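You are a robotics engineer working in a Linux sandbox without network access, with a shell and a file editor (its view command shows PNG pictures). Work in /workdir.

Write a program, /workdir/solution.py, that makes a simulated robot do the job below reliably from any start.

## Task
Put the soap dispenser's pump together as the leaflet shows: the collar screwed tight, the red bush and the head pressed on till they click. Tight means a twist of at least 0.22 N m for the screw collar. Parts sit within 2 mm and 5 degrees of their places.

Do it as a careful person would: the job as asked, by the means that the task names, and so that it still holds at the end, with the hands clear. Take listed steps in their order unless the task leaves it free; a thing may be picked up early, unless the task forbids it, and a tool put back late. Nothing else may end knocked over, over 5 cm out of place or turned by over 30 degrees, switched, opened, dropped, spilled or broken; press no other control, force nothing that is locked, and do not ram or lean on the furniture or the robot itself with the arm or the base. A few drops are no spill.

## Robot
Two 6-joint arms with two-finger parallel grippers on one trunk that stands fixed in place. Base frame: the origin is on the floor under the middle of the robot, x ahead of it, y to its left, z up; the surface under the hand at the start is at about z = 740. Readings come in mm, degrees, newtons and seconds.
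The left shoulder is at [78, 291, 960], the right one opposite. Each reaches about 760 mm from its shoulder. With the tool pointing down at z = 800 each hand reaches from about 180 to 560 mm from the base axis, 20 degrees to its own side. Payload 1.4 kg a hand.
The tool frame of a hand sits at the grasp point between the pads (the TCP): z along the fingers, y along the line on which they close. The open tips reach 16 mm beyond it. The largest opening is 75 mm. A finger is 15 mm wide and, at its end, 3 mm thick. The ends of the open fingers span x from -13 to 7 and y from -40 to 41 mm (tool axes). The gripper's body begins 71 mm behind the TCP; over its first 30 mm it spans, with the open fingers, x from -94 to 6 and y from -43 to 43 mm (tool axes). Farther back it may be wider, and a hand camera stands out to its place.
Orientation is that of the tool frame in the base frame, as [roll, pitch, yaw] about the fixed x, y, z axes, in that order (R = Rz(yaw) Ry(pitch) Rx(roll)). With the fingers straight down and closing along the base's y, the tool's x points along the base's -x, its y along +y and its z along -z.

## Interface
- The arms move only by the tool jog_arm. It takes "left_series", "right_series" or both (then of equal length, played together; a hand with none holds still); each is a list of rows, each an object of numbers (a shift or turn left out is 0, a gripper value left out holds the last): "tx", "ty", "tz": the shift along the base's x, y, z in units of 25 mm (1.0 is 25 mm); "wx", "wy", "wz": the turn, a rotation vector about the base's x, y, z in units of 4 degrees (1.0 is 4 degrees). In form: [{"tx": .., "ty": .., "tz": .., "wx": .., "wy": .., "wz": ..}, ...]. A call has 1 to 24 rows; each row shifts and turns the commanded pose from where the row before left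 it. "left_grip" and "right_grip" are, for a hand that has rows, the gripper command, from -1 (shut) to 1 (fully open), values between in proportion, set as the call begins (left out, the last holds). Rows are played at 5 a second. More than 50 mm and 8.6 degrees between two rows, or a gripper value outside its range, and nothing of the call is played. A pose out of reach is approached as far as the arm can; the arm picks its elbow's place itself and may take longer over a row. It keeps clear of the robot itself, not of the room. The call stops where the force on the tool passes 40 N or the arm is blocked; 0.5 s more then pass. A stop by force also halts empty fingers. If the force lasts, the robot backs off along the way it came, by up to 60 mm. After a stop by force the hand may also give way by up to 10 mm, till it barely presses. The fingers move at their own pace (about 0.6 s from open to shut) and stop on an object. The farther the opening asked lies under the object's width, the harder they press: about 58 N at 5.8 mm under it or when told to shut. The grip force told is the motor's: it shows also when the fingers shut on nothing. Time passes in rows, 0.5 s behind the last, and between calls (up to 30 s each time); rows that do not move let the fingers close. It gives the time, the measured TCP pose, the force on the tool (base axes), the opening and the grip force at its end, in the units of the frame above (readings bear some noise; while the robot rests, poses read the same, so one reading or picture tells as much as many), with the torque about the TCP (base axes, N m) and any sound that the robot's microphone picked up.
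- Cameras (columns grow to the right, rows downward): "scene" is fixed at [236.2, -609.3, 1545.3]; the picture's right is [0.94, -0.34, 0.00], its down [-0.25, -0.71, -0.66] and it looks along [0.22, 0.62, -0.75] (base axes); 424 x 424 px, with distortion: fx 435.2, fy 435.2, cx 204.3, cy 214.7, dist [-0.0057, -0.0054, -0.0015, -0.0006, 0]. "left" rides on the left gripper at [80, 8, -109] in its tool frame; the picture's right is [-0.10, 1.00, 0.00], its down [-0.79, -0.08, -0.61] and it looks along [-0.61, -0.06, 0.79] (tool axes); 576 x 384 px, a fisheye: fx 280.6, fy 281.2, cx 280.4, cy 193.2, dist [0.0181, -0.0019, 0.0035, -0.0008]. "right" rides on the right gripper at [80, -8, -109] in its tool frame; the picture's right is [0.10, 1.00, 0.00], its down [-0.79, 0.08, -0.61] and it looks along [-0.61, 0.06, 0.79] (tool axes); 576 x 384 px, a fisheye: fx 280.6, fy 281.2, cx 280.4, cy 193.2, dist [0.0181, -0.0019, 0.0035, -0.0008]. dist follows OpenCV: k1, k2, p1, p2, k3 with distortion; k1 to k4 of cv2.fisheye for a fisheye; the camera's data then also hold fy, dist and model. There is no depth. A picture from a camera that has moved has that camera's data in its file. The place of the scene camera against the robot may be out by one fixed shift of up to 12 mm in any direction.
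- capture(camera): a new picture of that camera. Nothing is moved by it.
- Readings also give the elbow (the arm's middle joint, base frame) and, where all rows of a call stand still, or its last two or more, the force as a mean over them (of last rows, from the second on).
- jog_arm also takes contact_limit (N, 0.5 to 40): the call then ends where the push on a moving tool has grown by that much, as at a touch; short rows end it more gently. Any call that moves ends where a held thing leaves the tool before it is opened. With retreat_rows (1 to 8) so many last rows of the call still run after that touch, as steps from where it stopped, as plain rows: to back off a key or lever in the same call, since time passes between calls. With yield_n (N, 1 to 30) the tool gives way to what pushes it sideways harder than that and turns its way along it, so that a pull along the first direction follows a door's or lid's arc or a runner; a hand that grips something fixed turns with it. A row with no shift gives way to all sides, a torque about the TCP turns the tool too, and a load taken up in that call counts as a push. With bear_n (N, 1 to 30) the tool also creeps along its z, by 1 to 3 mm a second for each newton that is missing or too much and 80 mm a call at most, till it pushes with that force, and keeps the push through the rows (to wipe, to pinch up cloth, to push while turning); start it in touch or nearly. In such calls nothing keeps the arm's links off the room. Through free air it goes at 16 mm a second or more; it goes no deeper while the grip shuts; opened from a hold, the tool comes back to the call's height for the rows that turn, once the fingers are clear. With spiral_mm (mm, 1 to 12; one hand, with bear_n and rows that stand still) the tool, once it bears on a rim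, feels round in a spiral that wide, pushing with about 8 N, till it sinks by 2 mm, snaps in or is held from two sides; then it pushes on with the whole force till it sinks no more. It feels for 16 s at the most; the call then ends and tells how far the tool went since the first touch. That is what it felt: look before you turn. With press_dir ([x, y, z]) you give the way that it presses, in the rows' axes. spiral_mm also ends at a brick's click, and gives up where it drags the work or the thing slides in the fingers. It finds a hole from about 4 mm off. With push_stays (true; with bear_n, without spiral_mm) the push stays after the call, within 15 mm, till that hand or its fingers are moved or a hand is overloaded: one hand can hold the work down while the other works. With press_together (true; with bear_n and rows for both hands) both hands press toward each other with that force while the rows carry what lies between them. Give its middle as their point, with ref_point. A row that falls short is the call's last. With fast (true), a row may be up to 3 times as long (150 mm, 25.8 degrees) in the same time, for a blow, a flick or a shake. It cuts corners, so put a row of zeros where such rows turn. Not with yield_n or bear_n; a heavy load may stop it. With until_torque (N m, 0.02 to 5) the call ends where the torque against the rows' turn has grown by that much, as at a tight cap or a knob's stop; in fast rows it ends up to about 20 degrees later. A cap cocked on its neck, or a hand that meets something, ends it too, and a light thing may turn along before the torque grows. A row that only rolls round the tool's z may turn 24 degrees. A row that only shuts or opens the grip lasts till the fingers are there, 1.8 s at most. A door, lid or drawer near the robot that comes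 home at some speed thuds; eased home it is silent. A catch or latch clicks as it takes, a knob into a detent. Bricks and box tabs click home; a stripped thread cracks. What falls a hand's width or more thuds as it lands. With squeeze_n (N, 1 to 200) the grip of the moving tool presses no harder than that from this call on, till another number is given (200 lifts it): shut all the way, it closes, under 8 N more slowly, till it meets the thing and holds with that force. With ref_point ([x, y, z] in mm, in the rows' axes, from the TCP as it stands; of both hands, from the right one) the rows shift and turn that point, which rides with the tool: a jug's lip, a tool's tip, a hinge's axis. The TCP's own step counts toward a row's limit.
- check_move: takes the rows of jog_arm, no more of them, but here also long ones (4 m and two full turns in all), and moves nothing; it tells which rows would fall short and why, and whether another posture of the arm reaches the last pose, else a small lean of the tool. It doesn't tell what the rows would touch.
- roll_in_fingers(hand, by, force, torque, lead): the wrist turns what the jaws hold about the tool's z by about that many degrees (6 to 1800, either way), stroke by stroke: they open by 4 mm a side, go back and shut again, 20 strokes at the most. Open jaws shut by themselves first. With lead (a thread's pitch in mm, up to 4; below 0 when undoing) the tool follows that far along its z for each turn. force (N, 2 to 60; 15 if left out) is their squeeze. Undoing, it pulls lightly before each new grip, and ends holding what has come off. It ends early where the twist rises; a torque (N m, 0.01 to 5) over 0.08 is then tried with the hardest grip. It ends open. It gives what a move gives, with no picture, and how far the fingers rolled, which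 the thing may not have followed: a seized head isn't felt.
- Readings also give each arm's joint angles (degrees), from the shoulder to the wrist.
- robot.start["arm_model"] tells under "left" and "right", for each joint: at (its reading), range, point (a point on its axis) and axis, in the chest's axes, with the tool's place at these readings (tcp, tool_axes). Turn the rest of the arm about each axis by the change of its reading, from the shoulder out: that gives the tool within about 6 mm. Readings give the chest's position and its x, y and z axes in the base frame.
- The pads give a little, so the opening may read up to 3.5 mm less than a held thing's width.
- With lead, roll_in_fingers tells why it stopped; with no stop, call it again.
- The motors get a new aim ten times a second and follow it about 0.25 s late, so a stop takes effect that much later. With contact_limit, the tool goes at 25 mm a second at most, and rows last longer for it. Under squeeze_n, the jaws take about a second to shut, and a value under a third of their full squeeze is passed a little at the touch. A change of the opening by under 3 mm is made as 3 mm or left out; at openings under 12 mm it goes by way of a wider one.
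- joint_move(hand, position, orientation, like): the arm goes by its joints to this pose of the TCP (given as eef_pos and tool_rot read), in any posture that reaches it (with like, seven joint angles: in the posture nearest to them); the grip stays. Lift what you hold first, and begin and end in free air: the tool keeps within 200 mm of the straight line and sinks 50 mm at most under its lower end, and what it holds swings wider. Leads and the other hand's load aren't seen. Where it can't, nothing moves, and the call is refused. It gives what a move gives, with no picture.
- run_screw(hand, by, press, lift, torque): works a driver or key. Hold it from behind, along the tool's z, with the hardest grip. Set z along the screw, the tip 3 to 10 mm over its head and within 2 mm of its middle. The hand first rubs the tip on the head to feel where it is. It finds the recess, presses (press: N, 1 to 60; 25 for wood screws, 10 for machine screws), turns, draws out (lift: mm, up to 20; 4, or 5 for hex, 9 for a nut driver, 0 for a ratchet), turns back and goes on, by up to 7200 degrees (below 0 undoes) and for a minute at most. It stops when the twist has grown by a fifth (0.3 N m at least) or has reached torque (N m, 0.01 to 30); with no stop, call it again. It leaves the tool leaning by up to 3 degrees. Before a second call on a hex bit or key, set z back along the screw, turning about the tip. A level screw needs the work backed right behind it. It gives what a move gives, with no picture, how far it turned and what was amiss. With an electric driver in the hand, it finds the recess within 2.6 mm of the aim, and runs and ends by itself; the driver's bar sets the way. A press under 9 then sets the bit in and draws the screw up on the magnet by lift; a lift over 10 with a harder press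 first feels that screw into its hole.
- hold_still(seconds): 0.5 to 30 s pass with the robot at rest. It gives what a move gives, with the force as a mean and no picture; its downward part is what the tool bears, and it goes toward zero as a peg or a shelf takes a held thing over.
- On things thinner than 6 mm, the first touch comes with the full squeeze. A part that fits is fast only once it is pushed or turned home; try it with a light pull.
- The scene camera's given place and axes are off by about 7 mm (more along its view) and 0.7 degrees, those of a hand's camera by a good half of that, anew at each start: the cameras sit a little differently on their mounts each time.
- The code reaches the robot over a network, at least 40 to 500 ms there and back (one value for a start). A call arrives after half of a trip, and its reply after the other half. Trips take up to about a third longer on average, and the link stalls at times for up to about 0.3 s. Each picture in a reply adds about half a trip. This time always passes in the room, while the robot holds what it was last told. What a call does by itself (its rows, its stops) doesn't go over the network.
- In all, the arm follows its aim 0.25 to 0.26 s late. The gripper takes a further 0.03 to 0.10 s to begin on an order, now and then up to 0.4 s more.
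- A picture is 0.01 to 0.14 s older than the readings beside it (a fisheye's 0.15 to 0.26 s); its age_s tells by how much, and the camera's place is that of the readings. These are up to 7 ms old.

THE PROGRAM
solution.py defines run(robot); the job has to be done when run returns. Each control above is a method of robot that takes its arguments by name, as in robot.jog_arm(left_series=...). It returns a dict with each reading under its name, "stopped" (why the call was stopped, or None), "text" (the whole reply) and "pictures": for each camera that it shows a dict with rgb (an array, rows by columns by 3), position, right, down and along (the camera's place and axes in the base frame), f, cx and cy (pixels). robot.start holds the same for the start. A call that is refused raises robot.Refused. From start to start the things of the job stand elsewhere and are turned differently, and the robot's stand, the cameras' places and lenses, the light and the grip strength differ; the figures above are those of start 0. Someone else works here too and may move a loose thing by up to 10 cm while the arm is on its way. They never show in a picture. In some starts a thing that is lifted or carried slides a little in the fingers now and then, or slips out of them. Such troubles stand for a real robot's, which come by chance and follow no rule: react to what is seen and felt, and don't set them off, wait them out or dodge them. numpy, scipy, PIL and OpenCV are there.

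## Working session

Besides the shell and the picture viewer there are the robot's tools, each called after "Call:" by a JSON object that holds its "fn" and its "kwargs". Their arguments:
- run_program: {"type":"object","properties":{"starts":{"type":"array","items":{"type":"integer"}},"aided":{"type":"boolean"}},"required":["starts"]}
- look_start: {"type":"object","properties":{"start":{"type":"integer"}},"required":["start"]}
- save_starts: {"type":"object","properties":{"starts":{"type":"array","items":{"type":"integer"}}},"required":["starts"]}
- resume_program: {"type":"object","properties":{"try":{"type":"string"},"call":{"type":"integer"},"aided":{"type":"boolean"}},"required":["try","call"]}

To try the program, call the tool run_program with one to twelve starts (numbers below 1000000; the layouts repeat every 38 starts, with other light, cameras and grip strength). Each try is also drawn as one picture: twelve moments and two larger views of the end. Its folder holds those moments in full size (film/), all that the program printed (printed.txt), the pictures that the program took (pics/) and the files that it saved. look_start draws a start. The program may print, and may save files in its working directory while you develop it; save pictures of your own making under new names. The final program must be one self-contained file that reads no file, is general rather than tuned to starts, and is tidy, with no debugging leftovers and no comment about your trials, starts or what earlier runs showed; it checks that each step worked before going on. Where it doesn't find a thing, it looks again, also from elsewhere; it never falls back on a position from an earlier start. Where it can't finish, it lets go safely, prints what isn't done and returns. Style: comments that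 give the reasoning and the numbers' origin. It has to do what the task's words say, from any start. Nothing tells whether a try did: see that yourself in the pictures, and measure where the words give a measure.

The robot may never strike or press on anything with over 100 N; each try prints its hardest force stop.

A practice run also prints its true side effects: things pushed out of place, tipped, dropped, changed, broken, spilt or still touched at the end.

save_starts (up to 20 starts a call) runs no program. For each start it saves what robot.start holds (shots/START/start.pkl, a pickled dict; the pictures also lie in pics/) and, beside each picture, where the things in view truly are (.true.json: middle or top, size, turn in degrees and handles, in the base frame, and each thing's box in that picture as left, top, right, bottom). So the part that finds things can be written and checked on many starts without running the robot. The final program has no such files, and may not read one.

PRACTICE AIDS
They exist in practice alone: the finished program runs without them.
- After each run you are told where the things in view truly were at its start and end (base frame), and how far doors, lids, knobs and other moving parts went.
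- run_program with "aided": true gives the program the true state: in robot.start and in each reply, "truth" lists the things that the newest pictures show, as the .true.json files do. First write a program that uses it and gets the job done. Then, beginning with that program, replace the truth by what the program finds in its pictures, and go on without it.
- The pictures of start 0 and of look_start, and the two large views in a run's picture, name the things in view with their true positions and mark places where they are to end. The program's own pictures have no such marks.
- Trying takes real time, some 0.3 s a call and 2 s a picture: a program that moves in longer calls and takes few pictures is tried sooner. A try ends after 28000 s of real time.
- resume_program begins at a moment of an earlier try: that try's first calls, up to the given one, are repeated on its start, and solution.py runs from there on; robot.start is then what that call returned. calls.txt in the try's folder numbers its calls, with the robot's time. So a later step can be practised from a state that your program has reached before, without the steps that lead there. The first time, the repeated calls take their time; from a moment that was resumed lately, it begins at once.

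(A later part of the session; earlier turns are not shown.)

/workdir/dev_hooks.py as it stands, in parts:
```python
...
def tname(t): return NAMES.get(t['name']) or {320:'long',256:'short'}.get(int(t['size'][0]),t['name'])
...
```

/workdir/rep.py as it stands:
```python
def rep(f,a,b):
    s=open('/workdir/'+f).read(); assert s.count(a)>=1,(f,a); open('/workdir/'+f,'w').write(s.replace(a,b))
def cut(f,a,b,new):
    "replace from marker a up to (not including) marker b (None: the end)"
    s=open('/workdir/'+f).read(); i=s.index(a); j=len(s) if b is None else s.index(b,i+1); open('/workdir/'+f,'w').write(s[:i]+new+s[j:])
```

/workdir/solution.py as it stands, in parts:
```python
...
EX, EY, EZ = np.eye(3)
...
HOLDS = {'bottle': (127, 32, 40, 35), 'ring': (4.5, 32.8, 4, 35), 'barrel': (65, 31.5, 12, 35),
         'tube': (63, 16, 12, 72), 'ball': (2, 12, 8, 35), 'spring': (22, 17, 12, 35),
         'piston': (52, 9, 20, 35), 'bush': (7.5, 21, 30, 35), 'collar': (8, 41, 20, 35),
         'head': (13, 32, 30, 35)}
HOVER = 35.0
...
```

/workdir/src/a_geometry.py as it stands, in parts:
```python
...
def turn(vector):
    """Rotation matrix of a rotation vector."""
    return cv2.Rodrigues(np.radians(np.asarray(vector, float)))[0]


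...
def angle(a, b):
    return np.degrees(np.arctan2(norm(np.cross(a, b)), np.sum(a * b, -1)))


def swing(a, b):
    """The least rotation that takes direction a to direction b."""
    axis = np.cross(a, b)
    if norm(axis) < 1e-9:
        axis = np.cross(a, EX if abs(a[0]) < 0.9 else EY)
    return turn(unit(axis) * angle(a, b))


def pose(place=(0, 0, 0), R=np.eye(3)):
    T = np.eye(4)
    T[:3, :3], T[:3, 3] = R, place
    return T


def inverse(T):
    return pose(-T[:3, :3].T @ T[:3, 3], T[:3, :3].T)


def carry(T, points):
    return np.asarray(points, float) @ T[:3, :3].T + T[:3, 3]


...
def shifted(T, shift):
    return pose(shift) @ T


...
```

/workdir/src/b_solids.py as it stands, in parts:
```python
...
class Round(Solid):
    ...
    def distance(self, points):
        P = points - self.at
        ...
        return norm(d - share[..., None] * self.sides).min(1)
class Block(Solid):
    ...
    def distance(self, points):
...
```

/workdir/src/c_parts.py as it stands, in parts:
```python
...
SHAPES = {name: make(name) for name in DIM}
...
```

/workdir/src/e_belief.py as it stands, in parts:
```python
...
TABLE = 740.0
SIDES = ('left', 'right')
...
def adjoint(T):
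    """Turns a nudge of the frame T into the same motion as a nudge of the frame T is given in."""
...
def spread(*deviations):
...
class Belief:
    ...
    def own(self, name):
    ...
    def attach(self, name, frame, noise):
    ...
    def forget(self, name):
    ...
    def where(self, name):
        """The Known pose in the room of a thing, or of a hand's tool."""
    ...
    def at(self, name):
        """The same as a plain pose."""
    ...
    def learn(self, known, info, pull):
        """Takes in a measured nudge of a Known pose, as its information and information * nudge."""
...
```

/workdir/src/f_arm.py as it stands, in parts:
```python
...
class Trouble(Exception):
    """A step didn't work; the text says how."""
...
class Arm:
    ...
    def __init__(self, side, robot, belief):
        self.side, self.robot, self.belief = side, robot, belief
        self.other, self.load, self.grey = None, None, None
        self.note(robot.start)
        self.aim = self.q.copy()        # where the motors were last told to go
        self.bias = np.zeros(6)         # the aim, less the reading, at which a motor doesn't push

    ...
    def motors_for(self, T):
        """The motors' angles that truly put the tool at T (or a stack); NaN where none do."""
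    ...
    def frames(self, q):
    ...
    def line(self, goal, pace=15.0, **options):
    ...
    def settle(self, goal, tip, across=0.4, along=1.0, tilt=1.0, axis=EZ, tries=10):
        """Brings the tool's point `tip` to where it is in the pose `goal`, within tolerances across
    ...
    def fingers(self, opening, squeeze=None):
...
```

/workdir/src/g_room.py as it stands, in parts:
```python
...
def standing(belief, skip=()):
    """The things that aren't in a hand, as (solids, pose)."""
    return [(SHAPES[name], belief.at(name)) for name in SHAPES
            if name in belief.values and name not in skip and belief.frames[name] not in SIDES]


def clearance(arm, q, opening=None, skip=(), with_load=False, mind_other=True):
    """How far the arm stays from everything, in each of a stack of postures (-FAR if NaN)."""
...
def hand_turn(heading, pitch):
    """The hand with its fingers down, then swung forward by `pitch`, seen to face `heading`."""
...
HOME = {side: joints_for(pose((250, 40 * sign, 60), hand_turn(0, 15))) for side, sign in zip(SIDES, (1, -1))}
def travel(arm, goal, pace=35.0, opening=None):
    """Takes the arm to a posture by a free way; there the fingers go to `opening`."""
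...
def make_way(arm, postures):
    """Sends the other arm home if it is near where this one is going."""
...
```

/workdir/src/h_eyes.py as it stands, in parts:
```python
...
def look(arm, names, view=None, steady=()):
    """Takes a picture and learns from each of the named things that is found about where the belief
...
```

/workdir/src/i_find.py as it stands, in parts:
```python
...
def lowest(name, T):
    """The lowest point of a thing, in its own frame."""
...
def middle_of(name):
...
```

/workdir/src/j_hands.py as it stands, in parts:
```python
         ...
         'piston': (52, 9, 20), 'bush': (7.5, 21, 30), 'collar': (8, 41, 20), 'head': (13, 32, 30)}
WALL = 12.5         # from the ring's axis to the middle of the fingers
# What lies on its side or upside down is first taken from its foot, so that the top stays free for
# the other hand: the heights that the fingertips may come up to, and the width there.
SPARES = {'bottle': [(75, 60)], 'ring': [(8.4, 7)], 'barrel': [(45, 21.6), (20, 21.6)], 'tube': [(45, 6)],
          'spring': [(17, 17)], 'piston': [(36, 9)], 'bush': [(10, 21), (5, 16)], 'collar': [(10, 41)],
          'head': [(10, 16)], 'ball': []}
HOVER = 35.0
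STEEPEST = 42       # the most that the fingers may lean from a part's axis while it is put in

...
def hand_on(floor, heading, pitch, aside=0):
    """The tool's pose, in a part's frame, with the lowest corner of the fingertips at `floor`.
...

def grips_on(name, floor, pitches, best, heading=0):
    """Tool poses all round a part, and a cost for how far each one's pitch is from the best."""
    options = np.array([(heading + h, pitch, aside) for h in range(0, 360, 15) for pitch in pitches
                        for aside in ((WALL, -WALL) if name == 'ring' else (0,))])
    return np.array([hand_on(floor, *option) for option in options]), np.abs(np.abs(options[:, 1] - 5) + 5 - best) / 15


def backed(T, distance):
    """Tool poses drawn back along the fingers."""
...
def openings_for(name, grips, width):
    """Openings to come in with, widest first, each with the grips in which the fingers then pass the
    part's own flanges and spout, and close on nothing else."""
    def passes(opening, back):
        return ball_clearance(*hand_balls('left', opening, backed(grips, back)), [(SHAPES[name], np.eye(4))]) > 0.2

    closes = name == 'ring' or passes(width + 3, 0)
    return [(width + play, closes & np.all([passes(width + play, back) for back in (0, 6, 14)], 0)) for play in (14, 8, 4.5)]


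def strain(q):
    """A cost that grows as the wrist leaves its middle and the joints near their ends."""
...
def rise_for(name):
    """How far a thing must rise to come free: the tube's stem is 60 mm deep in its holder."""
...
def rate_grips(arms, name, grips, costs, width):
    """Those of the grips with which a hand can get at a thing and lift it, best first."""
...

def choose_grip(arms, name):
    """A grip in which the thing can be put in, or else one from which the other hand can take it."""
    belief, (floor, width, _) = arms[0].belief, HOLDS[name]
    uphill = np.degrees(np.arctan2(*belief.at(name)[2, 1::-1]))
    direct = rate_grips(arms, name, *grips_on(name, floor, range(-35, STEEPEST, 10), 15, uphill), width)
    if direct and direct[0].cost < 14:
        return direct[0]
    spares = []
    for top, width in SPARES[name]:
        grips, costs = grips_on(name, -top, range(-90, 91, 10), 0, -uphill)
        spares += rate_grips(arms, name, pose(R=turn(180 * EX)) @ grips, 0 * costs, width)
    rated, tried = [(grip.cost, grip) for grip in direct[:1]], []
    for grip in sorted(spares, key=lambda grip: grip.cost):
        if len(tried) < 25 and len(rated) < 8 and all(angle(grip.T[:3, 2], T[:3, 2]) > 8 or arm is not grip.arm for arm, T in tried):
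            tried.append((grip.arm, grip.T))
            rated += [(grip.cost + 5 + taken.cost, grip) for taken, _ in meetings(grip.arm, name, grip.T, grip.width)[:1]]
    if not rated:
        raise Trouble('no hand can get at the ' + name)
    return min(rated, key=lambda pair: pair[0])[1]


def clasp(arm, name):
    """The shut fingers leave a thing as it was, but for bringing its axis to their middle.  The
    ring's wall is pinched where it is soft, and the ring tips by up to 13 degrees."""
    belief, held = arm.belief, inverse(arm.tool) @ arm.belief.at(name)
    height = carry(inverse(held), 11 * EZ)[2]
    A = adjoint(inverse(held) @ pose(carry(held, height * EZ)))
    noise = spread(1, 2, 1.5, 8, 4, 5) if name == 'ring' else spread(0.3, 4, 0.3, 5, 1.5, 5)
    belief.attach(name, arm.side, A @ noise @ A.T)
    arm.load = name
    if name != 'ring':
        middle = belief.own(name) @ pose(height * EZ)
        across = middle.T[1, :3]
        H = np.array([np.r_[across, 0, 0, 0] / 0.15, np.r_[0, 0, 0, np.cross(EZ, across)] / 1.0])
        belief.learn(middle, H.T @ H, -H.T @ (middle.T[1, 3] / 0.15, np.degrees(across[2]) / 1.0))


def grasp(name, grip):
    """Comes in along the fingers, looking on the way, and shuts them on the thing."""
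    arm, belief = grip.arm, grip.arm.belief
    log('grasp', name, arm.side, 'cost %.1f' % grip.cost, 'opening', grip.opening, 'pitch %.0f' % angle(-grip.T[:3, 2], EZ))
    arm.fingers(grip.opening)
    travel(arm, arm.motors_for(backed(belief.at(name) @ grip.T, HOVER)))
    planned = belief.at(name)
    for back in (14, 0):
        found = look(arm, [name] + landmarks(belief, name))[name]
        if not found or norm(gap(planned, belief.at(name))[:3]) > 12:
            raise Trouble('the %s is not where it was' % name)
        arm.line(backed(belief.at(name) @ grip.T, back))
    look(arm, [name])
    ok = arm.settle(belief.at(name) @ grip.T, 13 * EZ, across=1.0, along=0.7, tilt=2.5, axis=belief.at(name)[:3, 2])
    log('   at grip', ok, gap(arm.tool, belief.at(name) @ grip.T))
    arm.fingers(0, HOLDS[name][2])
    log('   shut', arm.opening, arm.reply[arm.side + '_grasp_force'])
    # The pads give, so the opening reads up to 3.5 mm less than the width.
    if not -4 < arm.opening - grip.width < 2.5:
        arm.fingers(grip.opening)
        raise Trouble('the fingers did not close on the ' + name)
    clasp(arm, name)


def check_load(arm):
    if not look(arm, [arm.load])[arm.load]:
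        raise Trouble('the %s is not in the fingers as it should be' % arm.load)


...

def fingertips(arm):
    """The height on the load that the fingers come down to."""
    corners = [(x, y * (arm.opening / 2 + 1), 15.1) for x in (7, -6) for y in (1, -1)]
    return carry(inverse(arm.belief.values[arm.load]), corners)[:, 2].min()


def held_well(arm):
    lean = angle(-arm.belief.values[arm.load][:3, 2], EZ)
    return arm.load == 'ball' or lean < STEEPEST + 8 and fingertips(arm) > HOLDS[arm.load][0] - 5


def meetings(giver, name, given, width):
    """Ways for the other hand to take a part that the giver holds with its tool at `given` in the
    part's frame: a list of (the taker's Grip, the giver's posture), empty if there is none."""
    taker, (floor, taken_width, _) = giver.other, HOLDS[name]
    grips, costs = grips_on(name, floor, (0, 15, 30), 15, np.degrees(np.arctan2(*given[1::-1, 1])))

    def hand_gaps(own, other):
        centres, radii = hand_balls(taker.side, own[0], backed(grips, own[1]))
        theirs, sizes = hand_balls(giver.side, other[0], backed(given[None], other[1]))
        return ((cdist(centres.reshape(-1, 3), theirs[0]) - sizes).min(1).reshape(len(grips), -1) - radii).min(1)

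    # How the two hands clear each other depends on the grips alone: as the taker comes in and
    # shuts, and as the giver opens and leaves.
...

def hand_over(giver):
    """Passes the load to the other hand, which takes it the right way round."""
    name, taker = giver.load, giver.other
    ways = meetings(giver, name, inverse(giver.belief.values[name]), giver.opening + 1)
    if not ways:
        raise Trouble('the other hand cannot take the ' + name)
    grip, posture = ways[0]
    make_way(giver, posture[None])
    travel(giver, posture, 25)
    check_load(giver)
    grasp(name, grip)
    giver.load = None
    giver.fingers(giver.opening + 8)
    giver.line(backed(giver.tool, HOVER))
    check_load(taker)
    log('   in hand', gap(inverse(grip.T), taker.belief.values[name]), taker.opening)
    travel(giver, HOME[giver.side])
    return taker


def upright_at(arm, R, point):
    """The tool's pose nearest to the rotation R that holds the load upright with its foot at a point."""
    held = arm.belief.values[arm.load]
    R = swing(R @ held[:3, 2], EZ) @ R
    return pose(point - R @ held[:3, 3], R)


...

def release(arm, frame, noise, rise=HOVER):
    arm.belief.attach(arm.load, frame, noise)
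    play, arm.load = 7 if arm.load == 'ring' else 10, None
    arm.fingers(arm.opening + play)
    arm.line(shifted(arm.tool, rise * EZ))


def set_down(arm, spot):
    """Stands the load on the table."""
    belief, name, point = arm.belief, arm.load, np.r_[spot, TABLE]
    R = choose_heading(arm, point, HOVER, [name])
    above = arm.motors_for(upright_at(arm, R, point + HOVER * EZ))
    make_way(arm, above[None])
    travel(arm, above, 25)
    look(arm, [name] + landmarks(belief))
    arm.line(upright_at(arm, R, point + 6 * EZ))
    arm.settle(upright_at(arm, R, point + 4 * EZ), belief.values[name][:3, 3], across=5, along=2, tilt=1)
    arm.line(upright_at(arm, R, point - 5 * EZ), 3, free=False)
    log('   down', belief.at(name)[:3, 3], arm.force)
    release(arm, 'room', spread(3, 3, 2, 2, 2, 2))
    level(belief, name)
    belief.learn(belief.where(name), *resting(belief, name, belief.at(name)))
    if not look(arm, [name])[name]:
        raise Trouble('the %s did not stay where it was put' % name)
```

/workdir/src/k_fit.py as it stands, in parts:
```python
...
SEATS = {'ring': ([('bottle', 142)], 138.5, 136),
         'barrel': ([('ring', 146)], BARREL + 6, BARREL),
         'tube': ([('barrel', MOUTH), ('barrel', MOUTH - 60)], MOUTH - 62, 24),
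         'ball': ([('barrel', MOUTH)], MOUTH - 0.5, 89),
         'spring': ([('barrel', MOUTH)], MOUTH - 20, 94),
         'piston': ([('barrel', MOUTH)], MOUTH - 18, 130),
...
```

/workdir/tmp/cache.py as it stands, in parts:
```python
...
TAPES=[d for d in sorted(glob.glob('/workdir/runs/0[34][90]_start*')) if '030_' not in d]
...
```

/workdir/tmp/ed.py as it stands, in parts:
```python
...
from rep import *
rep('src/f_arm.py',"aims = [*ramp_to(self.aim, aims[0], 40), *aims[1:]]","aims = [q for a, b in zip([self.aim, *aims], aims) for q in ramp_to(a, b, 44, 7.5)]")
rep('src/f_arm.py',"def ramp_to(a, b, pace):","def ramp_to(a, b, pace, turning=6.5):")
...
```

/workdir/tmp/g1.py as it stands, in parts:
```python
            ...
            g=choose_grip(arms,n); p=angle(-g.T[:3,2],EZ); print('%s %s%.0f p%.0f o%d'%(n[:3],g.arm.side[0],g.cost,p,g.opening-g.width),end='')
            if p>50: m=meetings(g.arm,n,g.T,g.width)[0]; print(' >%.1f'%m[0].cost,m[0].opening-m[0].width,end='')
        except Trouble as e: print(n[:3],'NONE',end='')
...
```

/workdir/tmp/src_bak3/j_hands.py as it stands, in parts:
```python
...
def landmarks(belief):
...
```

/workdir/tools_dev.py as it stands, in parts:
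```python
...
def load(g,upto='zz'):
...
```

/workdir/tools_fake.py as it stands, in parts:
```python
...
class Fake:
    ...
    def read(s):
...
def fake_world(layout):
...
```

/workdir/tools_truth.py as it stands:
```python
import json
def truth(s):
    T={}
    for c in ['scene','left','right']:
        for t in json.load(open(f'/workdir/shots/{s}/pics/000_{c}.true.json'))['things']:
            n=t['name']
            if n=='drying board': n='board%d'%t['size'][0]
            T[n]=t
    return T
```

```bash
cd /workdir && export OMP_NUM_THREADS=1 && cat > tmp/g2.py <<'EOF'
exec(open('/workdir/tmp/cache.py').read())
log=lambda *a:0
from tools_truth import truth
for arg in sys.argv[1:]:
    s,n=arg.split(':'); d=[d for d in TAPES if d.endswith('start'+s)][0]
    robot,b,arms=fake_world(0); b.values,b.cov,b.frames=pickle.load(open('/workdir/tmp/all_%s.pkl'%d.split('/')[-1],'rb'))
    for m in ['bottle',*SEATS]:
        if m==n: break
        b.forget(m)
    T=b.at(n); t=[t for t in truth(int(s)%38).values() if tname(t)==n][0]
    print(arg,'belief',carry(T,middle_of(n)),'axis',T[:3,2],'truth',t['centre'],t['tilt'],t['foot_top_z'])
    for m in SHAPES:
        if m in b.values and m!=n:
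            dd=min(so.distance(carry(inverse(b.at(m)),[carry(T,middle_of(n))]))[0] for so in SHAPES[m])
            if dd<110: print('    near',m,'%.0f'%dd,b.at(m)[:3,3],b.at(m)[:3,0])
    floor,width,_=HOLDS[n]; uphill = np.degrees(np.arctan2(*T[2, 1::-1]))
    sets=[('direct',grips_on(name:=n, floor, range(-35, STEEPEST, 10), 15, uphill)[0],width)]+[('spare',pose(R=turn(180*EX))@grips_on(n,-top,range(-90,91,10),0,-uphill)[0],w) for top,w in SPARES[n]]
    for tag,grips,w in sets:
      for arm in arms:
        stages = [backed(T @ grips, back) for back in (0, 6, 18, HOVER)] + [shifted(T @ grips, up * EZ) for up in (15, rise_for(n))]
        q = np.array([arm.motors_for(stage) for stage in stages]); ok=~np.isnan(q).any(2)
        ops=openings_for(n,grips,w); o,p=ops[-1]
        some=np.flatnonzero(ok.all(0)&p)
        room = np.array([clearance(arm, stage[some], o, [n], mind_other=False) for stage in q])
        print('  ',tag,arm.side,'reach',ok.sum(1),'passes',[p.sum() for _,p in ops],'both',len(some),'best room',room[:,room.min(0).argmax()] if len(some) else None)
EOF
python3 tmp/g2.py 0:bottle 21:ring 21:bush 22:ring 60:ring 29:ring 1:spring 1:bush 39:spring 39:bush
```

```text
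0:bottle belief [619.27  88.44 811.55] axis [ 0.01 -0.    1.  ] truth [618.0, 87.0, 811.0] 0 [740.0, 882.0]
    near barrel 69 [582.73 164.62 739.88] [1.   0.01 0.01]
    near spring 80 [603.59  10.59 740.31] [ 1.  0. -0.]
    near head 101 [588.31 251.79 740.12] [ 0.68 -0.74  0.02]
    near short 82 [496.94 201.98 739.98] [-0.03 -1.   -0.  ]
    near leaflet 87 [681.4   46.79 740.02] [ 1.    0.01 -0.01]
   direct left reach [1 1 3 3 0 0] passes [np.int64(192), np.int64(192), np.int64(192)] both 0 best room None
   direct right reach [0 0 0 0 0 0] passes [np.int64(192), np.int64(192), np.int64(192)] both 0 best room None
   spare left reach [9 9 9 6 9 9] passes [np.int64(456), np.int64(456), np.int64(456)] both 6 best room [-39.31 -39.26 -39.15 -39.   -28.19 -15.81]
   spare right reach [15 14 13 11 15 15] passes [np.int64(456), np.int64(456), np.int64(456)] both 11 best room [-39.25 -39.19 -39.07 -38.9  -28.19 -23.81]
21:ring belief [ 590.95 -224.02  752.28] axis [ 0.78 -0.07  0.62] truth [604.0, -224.0, 751.0] 38 [736.0, 767.0]
    near spring 108 [ 639.86 -329.7   739.9 ] [1. 0. 0.]
    near piston 57 [ 535.48 -259.18  752.28] [ 1.   -0.   -0.02]
    near long 7 [ 543.21 -196.49  740.  ] [-0.12 -0.99 -0.  ]
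    near leaflet 90 [722.45  53.85 740.03] [ 0.99 -0.13 -0.01]
   direct left reach [0 0 0 0 0 0] passes [np.int64(336), np.int64(336), np.int64(192)] both 0 best room None
   direct right reach [0 0 0 0 0 0] passes [np.int64(336), np.int64(336), np.int64(192)] both 0 best room None
   spare left reach [ 0  0 11 25  0  5] passes [np.int64(192), np.int64(144), np.int64(48)] both 0 best room None
   spare right reach [74 73 71 66 76 78] passes [np.int64(192), np.int64(144), np.int64(48)] both 0 best room None
21:bush belief [623.29  -2.61 747.44] axis [0. 0. 1.] truth [632.0, -2.0, 747.0] 0 [740.0, 755.0]
    near long 42 [ 543.21 -196.49  740.  ] [-0.12 -0.99 -0.  ]
    near short 32 [590.63 164.69 739.99] [-0.27 -0.96 -0.  ]
    near leaflet 85 [722.45  53.85 740.03] [ 0.99 -0.13 -0.01]
   direct left reach [0 0 0 0 0 0] passes [np.int64(192), np.int64(192), np.int64(192)] both 0 best room None
   direct right reach [0 1 3 3 0 0] passes [np.int64(192), np.int64(192), np.int64(192)] both 0 best room None
   spare left reach [ 9  9  9  7 10 11] passes [np.int64(456), np.int64(456), np.int64(456)] both 6 best room [-106.01 -106.01 -106.   -105.99  -91.01  -71.01]
   spare right reach [8 6 6 5 8 9] passes [np.int64(456), np.int64(456), np.int64(456)] both 5 best room [-105.8  -105.78 -105.76 -105.72  -90.8   -70.8 ]
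   spare left reach [ 9  9  9  7 10 10] passes [np.int64(336), np.int64(336), np.int64(336)] both 0 best room None
   spare right reach [7 5 6 4 8 9] passes [np.int64(336), np.int64(336), np.int64(336)] both 0 best room None
22:ring belief [458.28 -37.89 753.89] axis [0.79 0.35 0.51] truth [458.0, -32.0, 752.0] 46 [732.0, 772.0]
    near long 4 [ 455.49 -195.73  740.02] [ 0.29 -0.96 -0.  ]
   direct left reach [0 0 0 0 0 0] passes [np.int64(336), np.int64(336), np.int64(192)] both 0 best room None
   direct right reach [0 0 0 0 0 0] passes [np.int64(336), np.int64(336), np.int64(192)] both 0 best room None
   spare left reach [74 72 74 73 75 77] passes [np.int64(192), np.int64(144), np.int64(48)] both 2 best room [-58.05 -56.05 -52.06 -46.4  -43.05 -23.05]
   spare right reach [85 85 83 85 87 88] passes [np.int64(192), np.int64(144), np.int64(48)] both 0 best room None
60:ring belief [458.24 -37.9  753.52] axis [0.76 0.39 0.52] truth [458.0, -32.0, 752.0] 46 [732.0, 772.0]
    near long 4 [ 456.15 -195.4   740.02] [ 0.29 -0.96 -0.  ]
   direct left reach [0 0 0 0 0 0] passes [np.int64(336), np.int64(336), np.int64(192)] both 0 best room None
   direct right reach [0 0 0 0 0 0] passes [np.int64(336), np.int64(336), np.int64(192)] both 0 best room None
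   spare left reach [75 75 76 74 76 79] passes [np.int64(192), np.int64(144), np.int64(48)] both 2 best room [-59.73 -57.81 -53.96 -48.51 -44.73 -24.73]
   spare right reach [83 82 82 81 84 86] passes [np.int64(192), np.int64(144), np.int64(48)] both 0 best room None
29:ring belief [ 518.24 -277.47  752.12] axis [ 0.72 -0.01  0.69] truth [518.0, -278.0, 752.0] 44 [734.0, 770.0]
    near tube 59 [ 469.68 -315.57  751.89] [ 1.   -0.04 -0.01]
    near piston 50 [ 465.29 -252.18  752.25] [ 1.   -0.   -0.01]
    near collar 70 [ 535.45 -188.85  740.68] [-1.    0.01  0.  ]
    near long 8 [ 463.45 -189.14  740.03] [ 0.03 -1.   -0.  ]
   direct left reach [0 0 0 0 0 0] passes [np.int64(336), np.int64(336), np.int64(192)] both 0 best room None
   direct right reach [0 0 0 0 0 0] passes [np.int64(336), np.int64(336), np.int64(192)] both 0 best room None
   spare left reach [ 5  8 19 30  8 13] passes [np.int64(192), np.int64(144), np.int64(48)] both 0 best room None
   spare right reach [59 59 60 59 62 65] passes [np.int64(192), np.int64(144), np.int64(48)] both 0 best room None
1:spring belief [ 582.83 -173.96  748.92] axis [-0.98 -0.19  0.05] truth [589.0, -171.0, 748.0] 90 [736.0, 760.0]
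    near long 25 [ 537.44 -332.57  740.01] [ 0.15 -0.99 -0.  ]
    near leaflet 81 [ 676.56 -110.61  740.03] [ 0.99 -0.1  -0.  ]
   direct left reach [12 16 24 29 16 21] passes [np.int64(192), np.int64(192), np.int64(192)] both 12 best room [-13.49 -11.11 -11.36  -5.74  -9.25   3.4 ]
   direct right reach [27 27 27 24 28 31] passes [np.int64(192), np.int64(192), np.int64(192)] both 24 best room [-4.77 -1.54 -0.79  3.64  3.63 17.95]
   spare left reach [1 1 2 3 2 2] passes [np.int64(456), np.int64(456), np.int64(456)] both 1 best room [-13.11 -11.55  -8.45  -4.06   1.89  18.96]
   spare right reach [0 0 0 0 0 0] passes [np.int64(456), np.int64(456), np.int64(456)] both 0 best room None
1:bush belief [600.89  87.94 750.61] axis [-0.98 -0.04  0.2 ] truth [603.0, 91.0, 750.0] 90 [735.0, 765.0]
    near head 83 [504.36  77.57 751.94] [-0.88  0.48  0.  ]
    near short 18 [527.78 131.36 739.99] [ 0.22 -0.98 -0.  ]
    near leaflet 90 [ 676.56 -110.61  740.03] [ 0.99 -0.1  -0.  ]
   direct left reach [88 87 87 80 90 94] passes [np.int64(192), np.int64(192), np.int64(192)] both 79 best room [-6.34 -4.01 -1.97  7.85 -6.28 -5.94]
   direct right reach [82 84 82 82 84 86] passes [np.int64(192), np.int64(192), np.int64(192)] both 76 best room [-3.   -3.39  0.41 12.38  1.61 14.77]
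   spare left reach [0 0 0 0 0 0] passes [np.int64(456), np.int64(456), np.int64(456)] both 0 best room None
   spare right reach [1 1 1 1 1 1] passes [np.int64(456), np.int64(456), np.int64(456)] both 1 best room [-35.73 -35.73 -35.73 -35.73 -26.36 -17.31]
   spare left reach [0 0 0 0 0 0] passes [np.int64(336), np.int64(336), np.int64(336)] both 0 best room None
   spare right reach [1 1 1 1 1 1] passes [np.int64(336), np.int64(336), np.int64(336)] both 0 best room None
39:spring belief [ 579.98 -174.62  750.33] axis [-0.97 -0.18  0.14] truth [589.0, -171.0, 748.0] 90 [736.0, 760.0]
    near long 23 [ 536.58 -333.81  740.  ] [ 0.15 -0.99 -0.  ]
    near leaflet 84 [ 675.82 -110.76  740.06] [ 0.99 -0.1  -0.  ]
   direct left reach [19 21 25 31 21 22] passes [np.int64(192), np.int64(192), np.int64(192)] both 19 best room [-9.1  -9.36 -9.46 -3.48 -1.04 15.37]
   direct right reach [33 32 31 31 35 41] passes [np.int64(192), np.int64(192), np.int64(192)] both 31 best room [-0.18  0.41  1.08 10.87  5.94 22.64]
   spare left reach [1 1 2 3 2 2] passes [np.int64(456), np.int64(456), np.int64(456)] both 1 best room [-11.51  -9.97  -6.89  -2.54   3.49  19.52]
   spare right reach [0 0 0 0 0 0] passes [np.int64(456), np.int64(456), np.int64(456)] both 0 best room None
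39:bush belief [600.74  87.69 750.6 ] axis [-0.98 -0.07  0.17] truth [603.0, 91.0, 750.0] 90 [735.0, 765.0]
    near head 83 [503.98  77.63 752.17] [-0.88  0.47  0.01]
    near short 18 [527.53 130.07 739.99] [ 0.22 -0.98 -0.  ]
    near leaflet 90 [ 675.82 -110.76  740.06] [ 0.99 -0.1  -0.  ]
   direct left reach [86 84 80 75 87 88] passes [np.int64(192), np.int64(192), np.int64(192)] both 75 best room [-6.67 -6.16 -3.88  6.76 -4.29 15.71]
   direct right reach [85 86 85 81 85 87] passes [np.int64(192), np.int64(192), np.int64(192)] both 77 best room [-3.6  -2.59 -0.27 11.33  4.15  9.79]
   spare left reach [1 1 0 0 1 1] passes [np.int64(456), np.int64(456), np.int64(456)] both 0 best room None
   spare right reach [1 1 1 1 1 1] passes [np.int64(456), np.int64(456), np.int64(456)] both 1 best room [-36.06 -36.06 -36.06 -36.06 -28.5  -19.46]
   spare left reach [1 1 0 0 1 1] passes [np.int64(336), np.int64(336), np.int64(336)] both 0 best room None
   spare right reach [0 1 1 1 1 1] passes [np.int64(336), np.int64(336), np.int64(336)] both 0 best room None
```

```bash
cd /workdir && grep -h -A3 -E "grasp ring|pick ring" runs/0[012]*/log.txt | grep -E "shut|grip" | head -5; for f in runs/0[012]*; do if [ -f $f/log.txt ]; then echo $f $(grep -E "shut" $f/log.txt | head -3 | tr '\n' ' '); fi; done; grep -n "ring" tmp/src_bak/j_hands.py 2>/dev/null | head; ls tmp | grep bak
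```

```text
runs/012_start4
runs/013_start4 shut 32.4 35.9 shut 17.6 5.2
runs/014_start4 shut 31.9 36.7 shut 31.1 11.0
runs/015_start4 shut 4 20.8 4.0 shut 20.2 13.4 shut 4 20.8 3.4
runs/015_start8 shut 4 30.0 5.9 shut 29.7 12.9 shut 4 20.4 6.2
runs/016_start16 shut 3 17.5 4.7 shut 4 20.9 7.9 shut 20.5 15.9
runs/016_start4 shut 3 20.0 2.7 shut 4 0.0 0.1 shut 0.0 0.0
runs/017_start16 shut 32.3 35.3 shut 23.2 1.0 shut 29.6 14.3
runs/017_start4 shut 32.4 36.1 shut 24.6 0.9 shut 20.5 11.0
runs/018_start16 shut 32.7 34.6 shut 25.1 1.0 shut 31.2 15.4
runs/018_start4 shut 32.4 36.4 shut 23.5 0.7
runs/019_start16
runs/019_start4 shut 32.4 35.2 shut 23.2 1.6
runs/020_start16 shut 32.7 35.2 shut 23.6 1.5 shut 30.8 13.6
runs/020_start4 shut 32.1 36.5 shut 23.8 0.2 shut 23.5 0.8
runs/020_start8 shut 32.5 38.4 shut 25.5 0.8 shut 24.6 0.6
runs/021_start16 snap 8 wall 3 0 20 shut open 6.5 f 15.8 truth [413.0, -34.0, 746.0] 3 [740.0, 752.0] [33.0, 33.0, 10.0] tool [406.23 -25.41 759.09] snap 13 wall 6.3 0 20 shut open 6.1 f 19.2 truth [411.0, -33.0, 746.0] 3 [739.0, 752.0] [33.0, 33.0, 10.0] tool [404.76 -24.38 760.77] snap 18 wall 1 0 58 shut open 6.1 f 59.7 truth [414.0, -29.0, 746.0] 5 [740.0, 752.0] [33.0, 33.0, 10.0] tool [407.39 -20. 757.61]
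runs/021_start8 snap 8 wall 3 0 20 shut open 7.6 f 30.1 truth [555.0, -154.0, 748.0] 12 [739.0, 757.0] [33.0, 33.0, 10.0] tool [ 549.31 -142.39 759.83] snap 13 wall 6.3 0 20 shut open 6.2 f 35.4 truth [555.0, -153.0, 746.0] 6 [739.0, 753.0] [33.0, 33.0, 10.0] tool [ 549.98 -140.8 764.05] snap 18 wall 1 0 58 shut open 7.6 f 49.8 truth [553.0, -151.0, 747.0] 11 [738.0, 756.0] [33.0, 33.0, 10.0] tool [ 547.44 -141.02 757.44]
runs/022_start16 shut 32.3 35.2
runs/022_start4 shut 31.9 35.2 shut 18.4 2.9 shut 31.3 13.7
runs/022_start8 shut 32.5 39.1 shut 17.1 4.8 shut 30.5 9.4
runs/023_start16 shut 16.0 6.9
runs/024_start16 shut 16.3 6.9
runs/025_start16 shut 16.0 6.5
runs/026_start4 shut 15.9 6.2
runs/027_start16
runs/028_start16 shut 16.0 15.1 shut 8.4 17.4 shut 20.1 25.4
runs/029_start16 shut 40.3 17.2
src_bak1
src_bak2
src_bak3
```

```bash
cd /workdir && cp -r src tmp/src_bak4 && cat rep.py && python3 - <<'EOF'
from rep import rep,cut
f='src/j_hands.py'
rep(f,"STEEPEST = 42       # the most","STEEPEST = 56       # the most")
rep(f,'''def grips_on(name, floor, pitches, best, heading=0):
    """Tool poses all round a part, and a cost for how far each one's pitch is from the best."""
    options = np.array([(heading + h, pitch, aside) for h in range(0, 360, 15) for pitch in pitches
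                        for aside in ((WALL, -WALL) if name == 'ring' else (0,))])
    return np.array([hand_on(floor, *option) for option in options]), np.abs(np.abs(options[:, 1] - 5) + 5 - best) / 15
''','''def by_wall(name, width):
    return name == 'ring' and width < 10


def grips_on(name, floor, width, pitches, heading):
    """Tool poses all round a part, and a cost for how far each one's pitch is from the handiest."""
    options = np.array([(heading + h, pitch, aside) for h in range(0, 360, 15) for pitch in pitches
                        for aside in ((WALL, -WALL) if by_wall(name, width) else (0,))])
    return np.array([hand_on(floor, *option) for option in options]), np.abs(np.abs(options[:, 1] - 5) - 10) / 15
''')
rep(f,"    closes = name == 'ring' or passes(width + 3, 0)","    closes = by_wall(name, width) or passes(width + 3, 0)")
cut(f,"def choose_grip(arms, name):","def clasp(arm, name):",'''def choose_grip(arms, name):
    """A grip in which the thing can be put in; or else one from which the other hand can take it;
    or else any in which it can be brought to a better place."""
    belief, (floor, width, _) = arms[0].belief, HOLDS[name]
    uphill = np.degrees(np.arctan2(*belief.at(name)[2, 1::-1]))
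    direct = rate_grips(arms, name, *grips_on(name, floor, width, range(-35, STEEPEST, 10), uphill), width)
    if direct and direct[0].cost < 14:
        return direct[0]
    spares = []
    for top, span in SPARES[name]:
        grips, costs = grips_on(name, -top, span, range(-90, 91, 10), -uphill)
        spares += rate_grips(arms, name, pose(R=turn(180 * EX)) @ grips, 0 * costs, span)
    rated, tried = [(grip.cost, grip) for grip in direct[:1]], []
    for grip in sorted(spares, key=lambda grip: grip.cost):
        if len(tried) < 25 and len(rated) < 8 and all(angle(grip.T[:3, 2], T[:3, 2]) > 8 or arm is not grip.arm for arm, T in tried):
            tried.append((grip.arm, grip.T))
            rated += [(grip.cost + 5 + taken.cost, grip) for taken, _ in meetings(grip.arm, name, grip.T, grip.width)[:1]]
    if not rated:
        floor, width = ACROSS if name == 'ring' else (floor, width)
        others = rate_grips(arms, name, *grips_on(name, floor, width, range(-90, 91, 10), uphill), width)
        rated = [(grip.cost, grip) for grip in others + spares]
    if not rated:
        raise Trouble('no hand can get at the ' + name)
    return min(rated, key=lambda pair: pair[0])[1]


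''')
rep(f,"WALL = 12.5         # from the ring's axis to the middle of the fingers\n","WALL = 12.5         # from the ring's axis to the middle of the fingers\nACROSS = (3, 33)    # height and width for taking the ring from outside, which only serves to shift it\n")
rep(f,"grips_on(name, floor, (0, 15, 30), 15, np.degrees","grips_on(name, floor, taken_width, (0, 15, 30), np.degrees")
EOF
grep -n "def cut" -A8 rep.py; export OMP_NUM_THREADS=1; sed -i "s/if p>50: m=meetings(g.arm,n,g.T,g.width)\[0\]; print(' >%.1f'%m\[0\].cost,m\[0\].opening-m\[0\].width,end='')/if p>58 or g.width!=HOLDS[n][1]: m=meetings(g.arm,n,g.T,g.width); print(' >%.1f'%m[0][0].cost if m else ' >DOWN',end='')/" tmp/g1.py; (python3 tmp/g1.py 0 > tmp/o0.txt & python3 tmp/g1.py 1 > tmp/o1.txt; wait); cat tmp/o0.txt tmp/o1.txt
```

```text
def rep(f,a,b):
    s=open('/workdir/'+f).read(); assert s.count(a)>=1,(f,a); open('/workdir/'+f,'w').write(s.replace(a,b))
def cut(f,a,b,new):
    "replace from marker a up to (not including) marker b (None: the end)"
    s=open('/workdir/'+f).read(); i=s.index(a); j=len(s) if b is None else s.index(b,i+1); open('/workdir/'+f,'w').write(s[:i]+new+s[j:])
3:def cut(f,a,b,new):
4-    "replace from marker a up to (not including) marker b (None: the end)"
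5-    s=open('/workdir/'+f).read(); i=s.index(a); j=len(s) if b is None else s.index(b,i+1); open('/workdir/'+f,'w').write(s[:i]+new+s[j:])
9_start0 bot l5 p45 o14 | rin r3 p15 o14 | bar l3 p25 o14 | tub r2 p15 o14 | bal l2 p15 o14 | spr l5 p45 o14 | pis r2 p5 o14 | bus r3 p140 o14 >8.3 | col r2 p15 o14 | hea l3 p25 o14 | 10s
_start10 bot l3 p25 o14 | rin r4 p25 o14 | bar l2 p15 o14 | tub r2 p15 o14 | bal l3 p15 o14 | spr r3 p15 o14 | pis r2 p5 o14 | bus l2 p15 o14 | col r3 p25 o14 | hea l2 p15 o14 | 5s
_start12 bot r2 p15 o14 | rin r2 p5 o14 | bar l4 p90 o14 >2.4 | tub r4 p25 o14 | spr r3 p15 o14 | pis r3 p15 o14 | bus l3 p15 o14 | col l2 p15 o14 | hea l3 p15 o14 | 10s
_start14 bot r4 p25 o14 | rin r4 p35 o14 | bar l3 p110 o14 >3.2 | tub r2 p15 o14 | bal r4 p35 o14 | spr r3 p15 o14 | pis r2 p5 o14 | bus l3 p140 o14 >8.2 | col l2 p15 o14 | hea r2 p5 o14 | 14s
_start21 bot l2 p15 o14 | rin r7 p70 o14 >9.0 | bar l3 p15 o14 | tub r3 p15 o14 | bal l5 p35 o14 | spr r5 p35 o14 | pis r2 p15 o14 | bus r5 p45 o14 | col r2 p15 o14 | hea l5 p15 o14 | 6s
9_start3 bot r2 p15 o14 | rin r2 p15 o14 | bar l4 p25 o14 | tub r2 p15 o14 | bal l2 p15 o14 | spr r4 p25 o14 | pis r2 p15 o14 | bus r3 p130 o14 >7.0 | col r3 p5 o14 | hea l6 p35 o14 | 14s
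_start15 bot l2 p15 o14 | rin r2 p5 o14 | bar l2 p15 o14 | tub r3 p25 o14 | bal l4 p25 o14 | spr r2 p5 o14 | pis r3 p25 o14 | bus l2 p15 o14 | col r2 p5 o14 | hea l5 p25 o14 | 7s
_start26 bot l2 p5 o14 | rin l4 p25 o14 | bar l2 p15 o14 | tub r2 p15 o14 | bal l2 p15 o14 | spr r2 p5 o14 | pis r2 p5 o14 | bus r4 p25 o14 | col r2 p5 o14 | hea l2 p15 o14 | 8s
_start32 bot l4 p35 o14 | rin l2 p15 o14 | bar l3 p90 o14 >1.4 | tub r2 p15 o14 | bal l2 p15 o14 | spr r2 p15 o14 | pis r2 p15 o14 | bus l2 p15 o14 | col r3 p15 o14 | hea l2 p15 o14 | 13s
_start39 bot r3 p25 o14 | rin r2 p15 o14 | bar l2 p5 o14 | tub r4 p25 o14 | bal l3 p25 o14 | spr r10 p60 o14 >DOWN | pis r3 p15 o14 | bus l18 p60 o8 >DOWN | col r2 p5 o14 | hea l3 p15 o14 | 11s
_start52 bot r4 p25 o14 | rin r4 p35 o14 | bar l3 p100 o14 >3.1 | tub r2 p15 o14 | bal r4 p35 o14 | spr r3 p15 o14 | pis r2 p5 o14 | bus r4 p140 o14 >7.3 | col l2 p5 o14 | hea r3 p5 o14 | 18s
0_start7 bot l3 p25 o14 | rin r4 p35 o14 | bar l2 p15 o14 | tub r2 p15 o14 | bal l3 p15 o14 | spr r2 p15 o14 | pis r2 p15 o14 | bus l3 p15 o14 | col r2 p5 o14 | hea l2 p15 o14 | 6s
9_start1 bot r3 p25 o14 | rin r2 p5 o14 | bar l2 p15 o14 | tub r3 p25 o14 | bal l3 p25 o14 | spr r8 p70 o14 >DOWN | pis r3 p15 o14 | bus l17 p50 o4 | col r2 p5 o14 | hea l3 p15 o14 | 12s
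_start11 bot r2 p15 o14 | rin r4 p25 o14 | bar l5 p35 o14 | tub r3 p25 o14 | bal l4 p35 o14 | spr r3 p15 o14 | pis r3 p15 o14 | bus l4 p35 o14 | col r2 p15 o14 | hea l5 p130 o14 >4.5 | 12s
_start13 bot l2 p15 o14 | rin l3 p15 o14 | bar l2 p15 o14 | tub r2 p15 o14 | bal l3 p15 o14 | spr r3 p15 o14 | pis r2 p15 o14 | bus l2 p15 o14 | col l2 p5 o14 | hea NONE | 7s
_start19 bot l4 p35 o14 | rin r4 p15 o14 | bar l2 p5 o14 | tub r2 p15 o14 | bal l2 p15 o14 | spr r2 p15 o14 | pis r2 p5 o14 | bus l3 p15 o14 | col r3 p15 o14 | hea l3 p15 o14 | 5s
_start22 bot l5 p45 o14 | rin l7 p55 o14 | bar l4 p25 o14 | tub r2 p15 o14 | bal l3 p15 o14 | spr l2 p15 o14 | pis r2 p5 o14 | bus l3 p25 o14 | col r2 p15 o14 | hea l4 p25 o14 | 6s
9_start6 bot r3 p15 o14 | rin l4 p25 o14 | bar l3 p100 o14 >3.1 | tub r2 p15 o14 | bal l3 p25 o14 | spr r3 p15 o14 | pis r2 p5 o14 | bus l2 p15 o14 | col r2 p5 o14 | hea r2 p5 o14 | 13s
0_start2 bot r2 p5 o14 | rin r2 p15 o14 | bar r3 p25 o14 | tub r2 p15 o14 | bal l2 p15 o14 | spr r2 p5 o14 | pis r2 p15 o14 | bus l2 p15 o14 | col r5 p35 o14 | hea l4 p25 o14 | 8s
_start29 bot l2 p15 o14 | rin r5 p55 o14 | bar l2 p5 o14 | tub r2 p15 o14 | bal l3 p15 o14 | spr l3 p25 o14 | pis r2 p15 o14 | bus l3 p15 o14 | col r3 p15 o14 | hea l2 p15 o14 | 6s
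_start33 bot r4 p35 o14 | rin r2 p5 o14 | bar l2 p15 o14 | tub r2 p15 o14 | bal l2 p15 o14 | spr r2 p5 o14 | pis r2 p15 o14 | bus l3 p15 o14 | col r3 p15 o14 | hea l2 p15 o14 | 6s
0_start5 bot r4 p25 o14 | rin r3 p15 o14 | bar l2 p15 o14 | tub r2 p15 o14 | bal l2 p15 o14 | spr r2 p15 o14 | pis r2 p15 o14 | bus l3 p15 o14 | col r3 p25 o14 | hea l2 p15 o14 | 8s
_start60 bot l5 p45 o14 | rin l7 p55 o14 | bar l4 p25 o14 | tub r2 p15 o14 | bal l3 p15 o14 | spr l2 p15 o14 | pis r2 p5 o14 | bus l3 p25 o14 | col r2 p5 o14 | hea l4 p25 o14 | 6s
0_start9 bot r2 p15 o14 | rin r3 p25 o14 | bar r2 p15 o14 | tub r2 p15 o14 | bal l3 p15 o14 | spr r3 p25 o14 | pis r2 p15 o14 | bus l4 p15 o14 | col r4 p35 o14 | hea l5 p25 o14 | 7s
```

```bash
cd /workdir && python3 - <<'EOF'
from rep import rep,cut
f='src/j_hands.py'
cut(f,"def clasp(arm, name):","def grasp(name, grip):",'''def clasp(arm, name, width):
    """The shut fingers leave a thing as it was, but for bringing its axis to their middle.  The
    ring's wall is pinched where it is soft, and the ring tips by up to 13 degrees."""
    belief, held = arm.belief, inverse(arm.tool) @ arm.belief.at(name)
    height = carry(inverse(held), 11 * EZ)[2]
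    A = adjoint(inverse(held) @ pose(carry(held, height * EZ)))
    noise = spread(1, 2, 1.5, 8, 4, 5) if by_wall(name, width) else spread(0.3, 4, 0.3, 5, 1.5, 5)
    belief.attach(name, arm.side, A @ noise @ A.T)
    arm.load, arm.width = name, width
    if not by_wall(name, width):
        middle = belief.own(name) @ pose(height * EZ)
        across = middle.T[1, :3]
        H = np.array([np.r_[across, 0, 0, 0] / 0.15, np.r_[0, 0, 0, np.cross(EZ, across)] / 1.0])
        belief.learn(middle, H.T @ H, -H.T @ (middle.T[1, 3] / 0.15, np.degrees(across[2]) / 1.0))


''')
rep(f,'''    # The pads give, so the opening reads up to 3.5 mm less than the width.
    if not -4 < arm.opening - grip.width < 2.5:
        arm.fingers(grip.opening)
        raise Trouble('the fingers did not close on the ' + name)
    clasp(arm, name)
''','''    # The pads give, so the opening reads up to 3.5 mm less than the width; the ring gives far more.
    if not (-20 if (name, grip.width) == ('ring', ACROSS[1]) else -4) < arm.opening - grip.width < 2.5:
        arm.fingers(grip.opening)
        raise Trouble('the fingers did not close on the ' + name)
    clasp(arm, name, grip.width)
''')
cut(f,"def check_load(arm):","def fingertips(arm):",'''def sees_load(arm):
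    return look(arm, [arm.load])[arm.load]


def check_load(arm):
    if not sees_load(arm):
        raise Trouble('the %s is not in the fingers as it should be' % arm.load)


def take_hold(arms, name):
    """Shuts a hand on a thing.  Returns its arm."""
    grip = choose_grip(arms, name)
    arm = grip.arm
    make_way(arm, arm.motors_for(np.array([backed(arm.belief.at(name) @ grip.T, back) for back in (0, HOVER)])))
    grasp(name, grip)
    return arm


def pick(arms, name):
    arm = take_hold(arms, name)
    arm.line(shifted(arm.tool, rise_for(name) * EZ))
    return arm


''')
cut(f,"def held_well(arm):","def meetings(",'''def held_well(arm):
    """Whether the load can be put in as it is held."""
    floor, width, _ = HOLDS[arm.load]
    lean = angle(-arm.belief.values[arm.load][:3, 2], EZ)
    log('   in hand', arm.load, 'lean %.0f tips %.1f opening %.1f' % (lean, fingertips(arm), arm.opening), arm.belief.values[arm.load][:3, 3])
    return arm.load == 'ball' or lean < STEEPEST + 6 and fingertips(arm) > floor - 5 and arm.opening < width + 3


''')
cut(f,"def hand_over(giver):","def upright_at(",'''def hand_over(giver):
    """Passes the load to the other hand, which takes it the right way round.  Returns whether
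    there was a way to."""
    name, taker = giver.load, giver.other
    ways = meetings(giver, name, inverse(giver.belief.values[name]), giver.width)
    if not ways:
        return False
    grip, posture = ways[0]
    make_way(giver, posture[None])
    travel(giver, posture, 25)
    check_load(giver)
    grasp(name, grip)
    giver.load = None
    giver.fingers(giver.width + 7)
    giver.line(backed(giver.tool, HOVER))
    travel(giver, HOME[giver.side])
    return True


''')
cut(f,"def release(arm, frame, noise, rise=HOVER):",None,'''def release(arm, frame, noise, rise=HOVER):
    arm.belief.attach(arm.load, frame, noise)
    play, arm.load = 7 if by_wall(arm.load, arm.width) else 9, None
    arm.fingers(arm.width + play)
    arm.line(shifted(arm.tool, rise * EZ))


def landing(arm, R, spot):
    """The tool's pose with the rotation R in which the load touches the table at a spot."""
    name = arm.load
    T = pose(R=R) @ arm.belief.values[name]
    return pose(np.r_[spot - carry(T, middle_of(name))[:2], TABLE - carry(T, lowest(name, T))[2]], R)


def choose_landing(arm, spot):
    """The hand's rotation for setting its load down: so that it stands, or else lies flat.  The
    ring and the collar are so squat that they drop back onto their feet from 45 degrees."""
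    name, held = arm.load, arm.belief.values[arm.load]
    pitches = np.arange(-36, 61, 3)
    tilts = angle(np.array([hand_turn(0, pitch) @ held[:3, 2] for pitch in pitches]), EZ)
    falls = np.minimum(tilts * (0.25 if name in ('ring', 'collar') else 1), 13 + np.abs(tilts - 90))
    for k in np.argsort(falls * (name != 'ball') + np.abs(pitches - 15) / 20):
        R = hand_turn(0, pitches[k])
        first = landing(arm, swing(R @ held[:3, 2], EZ) @ R if tilts[k] < 8 else R, spot)
        tools = np.array([pose(np.r_[spot, 0], turn(h * EZ)) @ shifted(first, -np.r_[spot, 0]) for h in range(0, 360, 10)])
        q = np.array([arm.motors_for(shifted(tools, up * EZ)) for up in (0, HOVER)])
        room = np.min([clearance(arm, stage, arm.width + 9, mind_other=False) for stage in q], 0)
        cost = np.where(room > 0.5, strain(q).max(0) + np.maximum(8 - room, 0) / 3, np.inf)
        if np.isfinite(cost.min()):
            return tools[cost.argmin(), :3, :3]
    raise Trouble('the %s arm cannot set the %s down' % (arm.side, name))


def set_down(arm, spot):
    """Puts the load on the table and lets go."""
    belief, name = arm.belief, arm.load
    R = choose_landing(arm, spot)
    above = arm.motors_for(shifted(landing(arm, R, spot), HOVER * EZ))
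    make_way(arm, above[None])
    travel(arm, above, 25)
    look(arm, [name] + landmarks(belief))
    if angle(R @ belief.values[name][:3, 2], EZ) < 15:
        R = upright_at(arm, R, 0 * EZ)[:3, :3]
    goal = landing(arm, R, spot)
    arm.line(shifted(goal, 6 * EZ))
    arm.settle(shifted(goal, 4 * EZ), belief.values[name][:3, 3], across=5, along=2, tilt=1.2)
    arm.line(shifted(goal, -4 * EZ), 3, free=False)
    log('   down', belief.at(name)[:3, 3], 'tilt %.0f' % angle(belief.at(name)[:3, 2], EZ), arm.force)
    release(arm, 'room', spread(3, 3, 2, 2, 2, 2))
''')
rep('src/f_arm.py',"self.other, self.load, self.grey = None, None, None","self.other, self.grey = None, None\n        self.load, self.width = None, 0     # what the fingers hold, and how wide it is there")
rep('src/g_room.py','''            if name in belief.values and name not in skip and belief.frames[name] not in SIDES]''','''            if name in belief.values and name not in skip and belief.frames[name] not in (*SIDES, *skip)]''')
EOF
sed -n 1,30p exp7.py; grep -n "forces\|press(" exp*.py | head
```

```text
def trial(arm,R,host,height,off,how):
    b,name=arm.belief,arm.load; foot=b.values[name][:3,3]
    ahead=unit(-R[:,0]*[1,1,0]); side=np.cross(EZ,ahead); H=np.array([ahead,side,EZ])
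    rel=lambda:H@(b.at(name)[:3,3]-on_axis(b,host,height))
    at=lambda x,y,z,RR=None:upright_at(arm,R,on_axis(b,host,height+z)+(off[0]+x)*ahead+(off[1]+y)*side)
    arm.line(at(0,0,6),6)
    for eye in (arm.other,arm): look(eye,[name,host],steady=['spring'])
    c0=SPY[0].calls; goal=at(0,0,0)
    levers=lambda:goal[:3,:3]@(adjoint(pose(-foot))@joint_levers(arm.q))[:3]
    way=levers()[:,1]
    if how in 'ABC':
        ok=arm.settle(shifted(goal,4*way/way[2]),foot,across=0.35,along=2.0,tilt=1.0,axis=unit(way))
        log('  settled',ok,SPY[0].calls-c0,rel())
        arm.step_joints(np.eye(6)[1]*(rel()[2]+(5 if how!='C' else 0))/-way[2]); log('  dipped',rel(),arm.force)
    if how=='B' and rel()[2]>-3:
        aim=arm.aim.copy(); inv=np.linalg.inv(levers()[:2,3:5])
        for r0 in (2,5):
            aims=[aim+np.r_[0,0,0,inv@((r0+3*k/22)*np.array([np.cos(k*.6),np.sin(k*.6)])),0] for k in range(22)]
            arm.play(aims+[aim,aim]); log('  wiggled',r0,rel(),arm.force)
            if rel()[2]<-3: break
    if how=='C':
        arm.note(arm.robot.jog_arm(**{arm.side+'_series':[{'tx':0}]*2},bear_n=2,spiral_mm=4,press_dir=[0,0,-1])); arm.aim=arm.q+arm.bias; log('  spiral',rel(),arm.force,arm.reply['text'][:300].replace('\n','/'))
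    if how=='D':
        def tilted(x,z,t):
            p=on_axis(b,host,height+z)+(off[0]+x)*ahead+off[1]*side
            return pose(p)@pose(R=turn(-t*side))@pose(-p)@at(x,0,z)
        # the top leans back, so the near edge is low
        arm.line(tilted(2.5,6,15),6); arm.settle(tilted(2.5,4,15),foot,across=.7,along=1,tilt=3); log('  tilted',rel())
        for x,z,t in ((2.5,-.5,15),(-3,-3,15),(-3,-5,3)):
            arm.line(tilted(x,z,t),2,free=False); log('  swept',rel(),arm.force)
exp2.py:14:        if n=='bush': press(arm,(4,8,12,16,20,25,30)); log(arm.reply.keys())
exp9.py:7:    press(arm,(4,8,12,16,20,25,30)); seat(arm); compare(b,['head','piston','bottle'])
```

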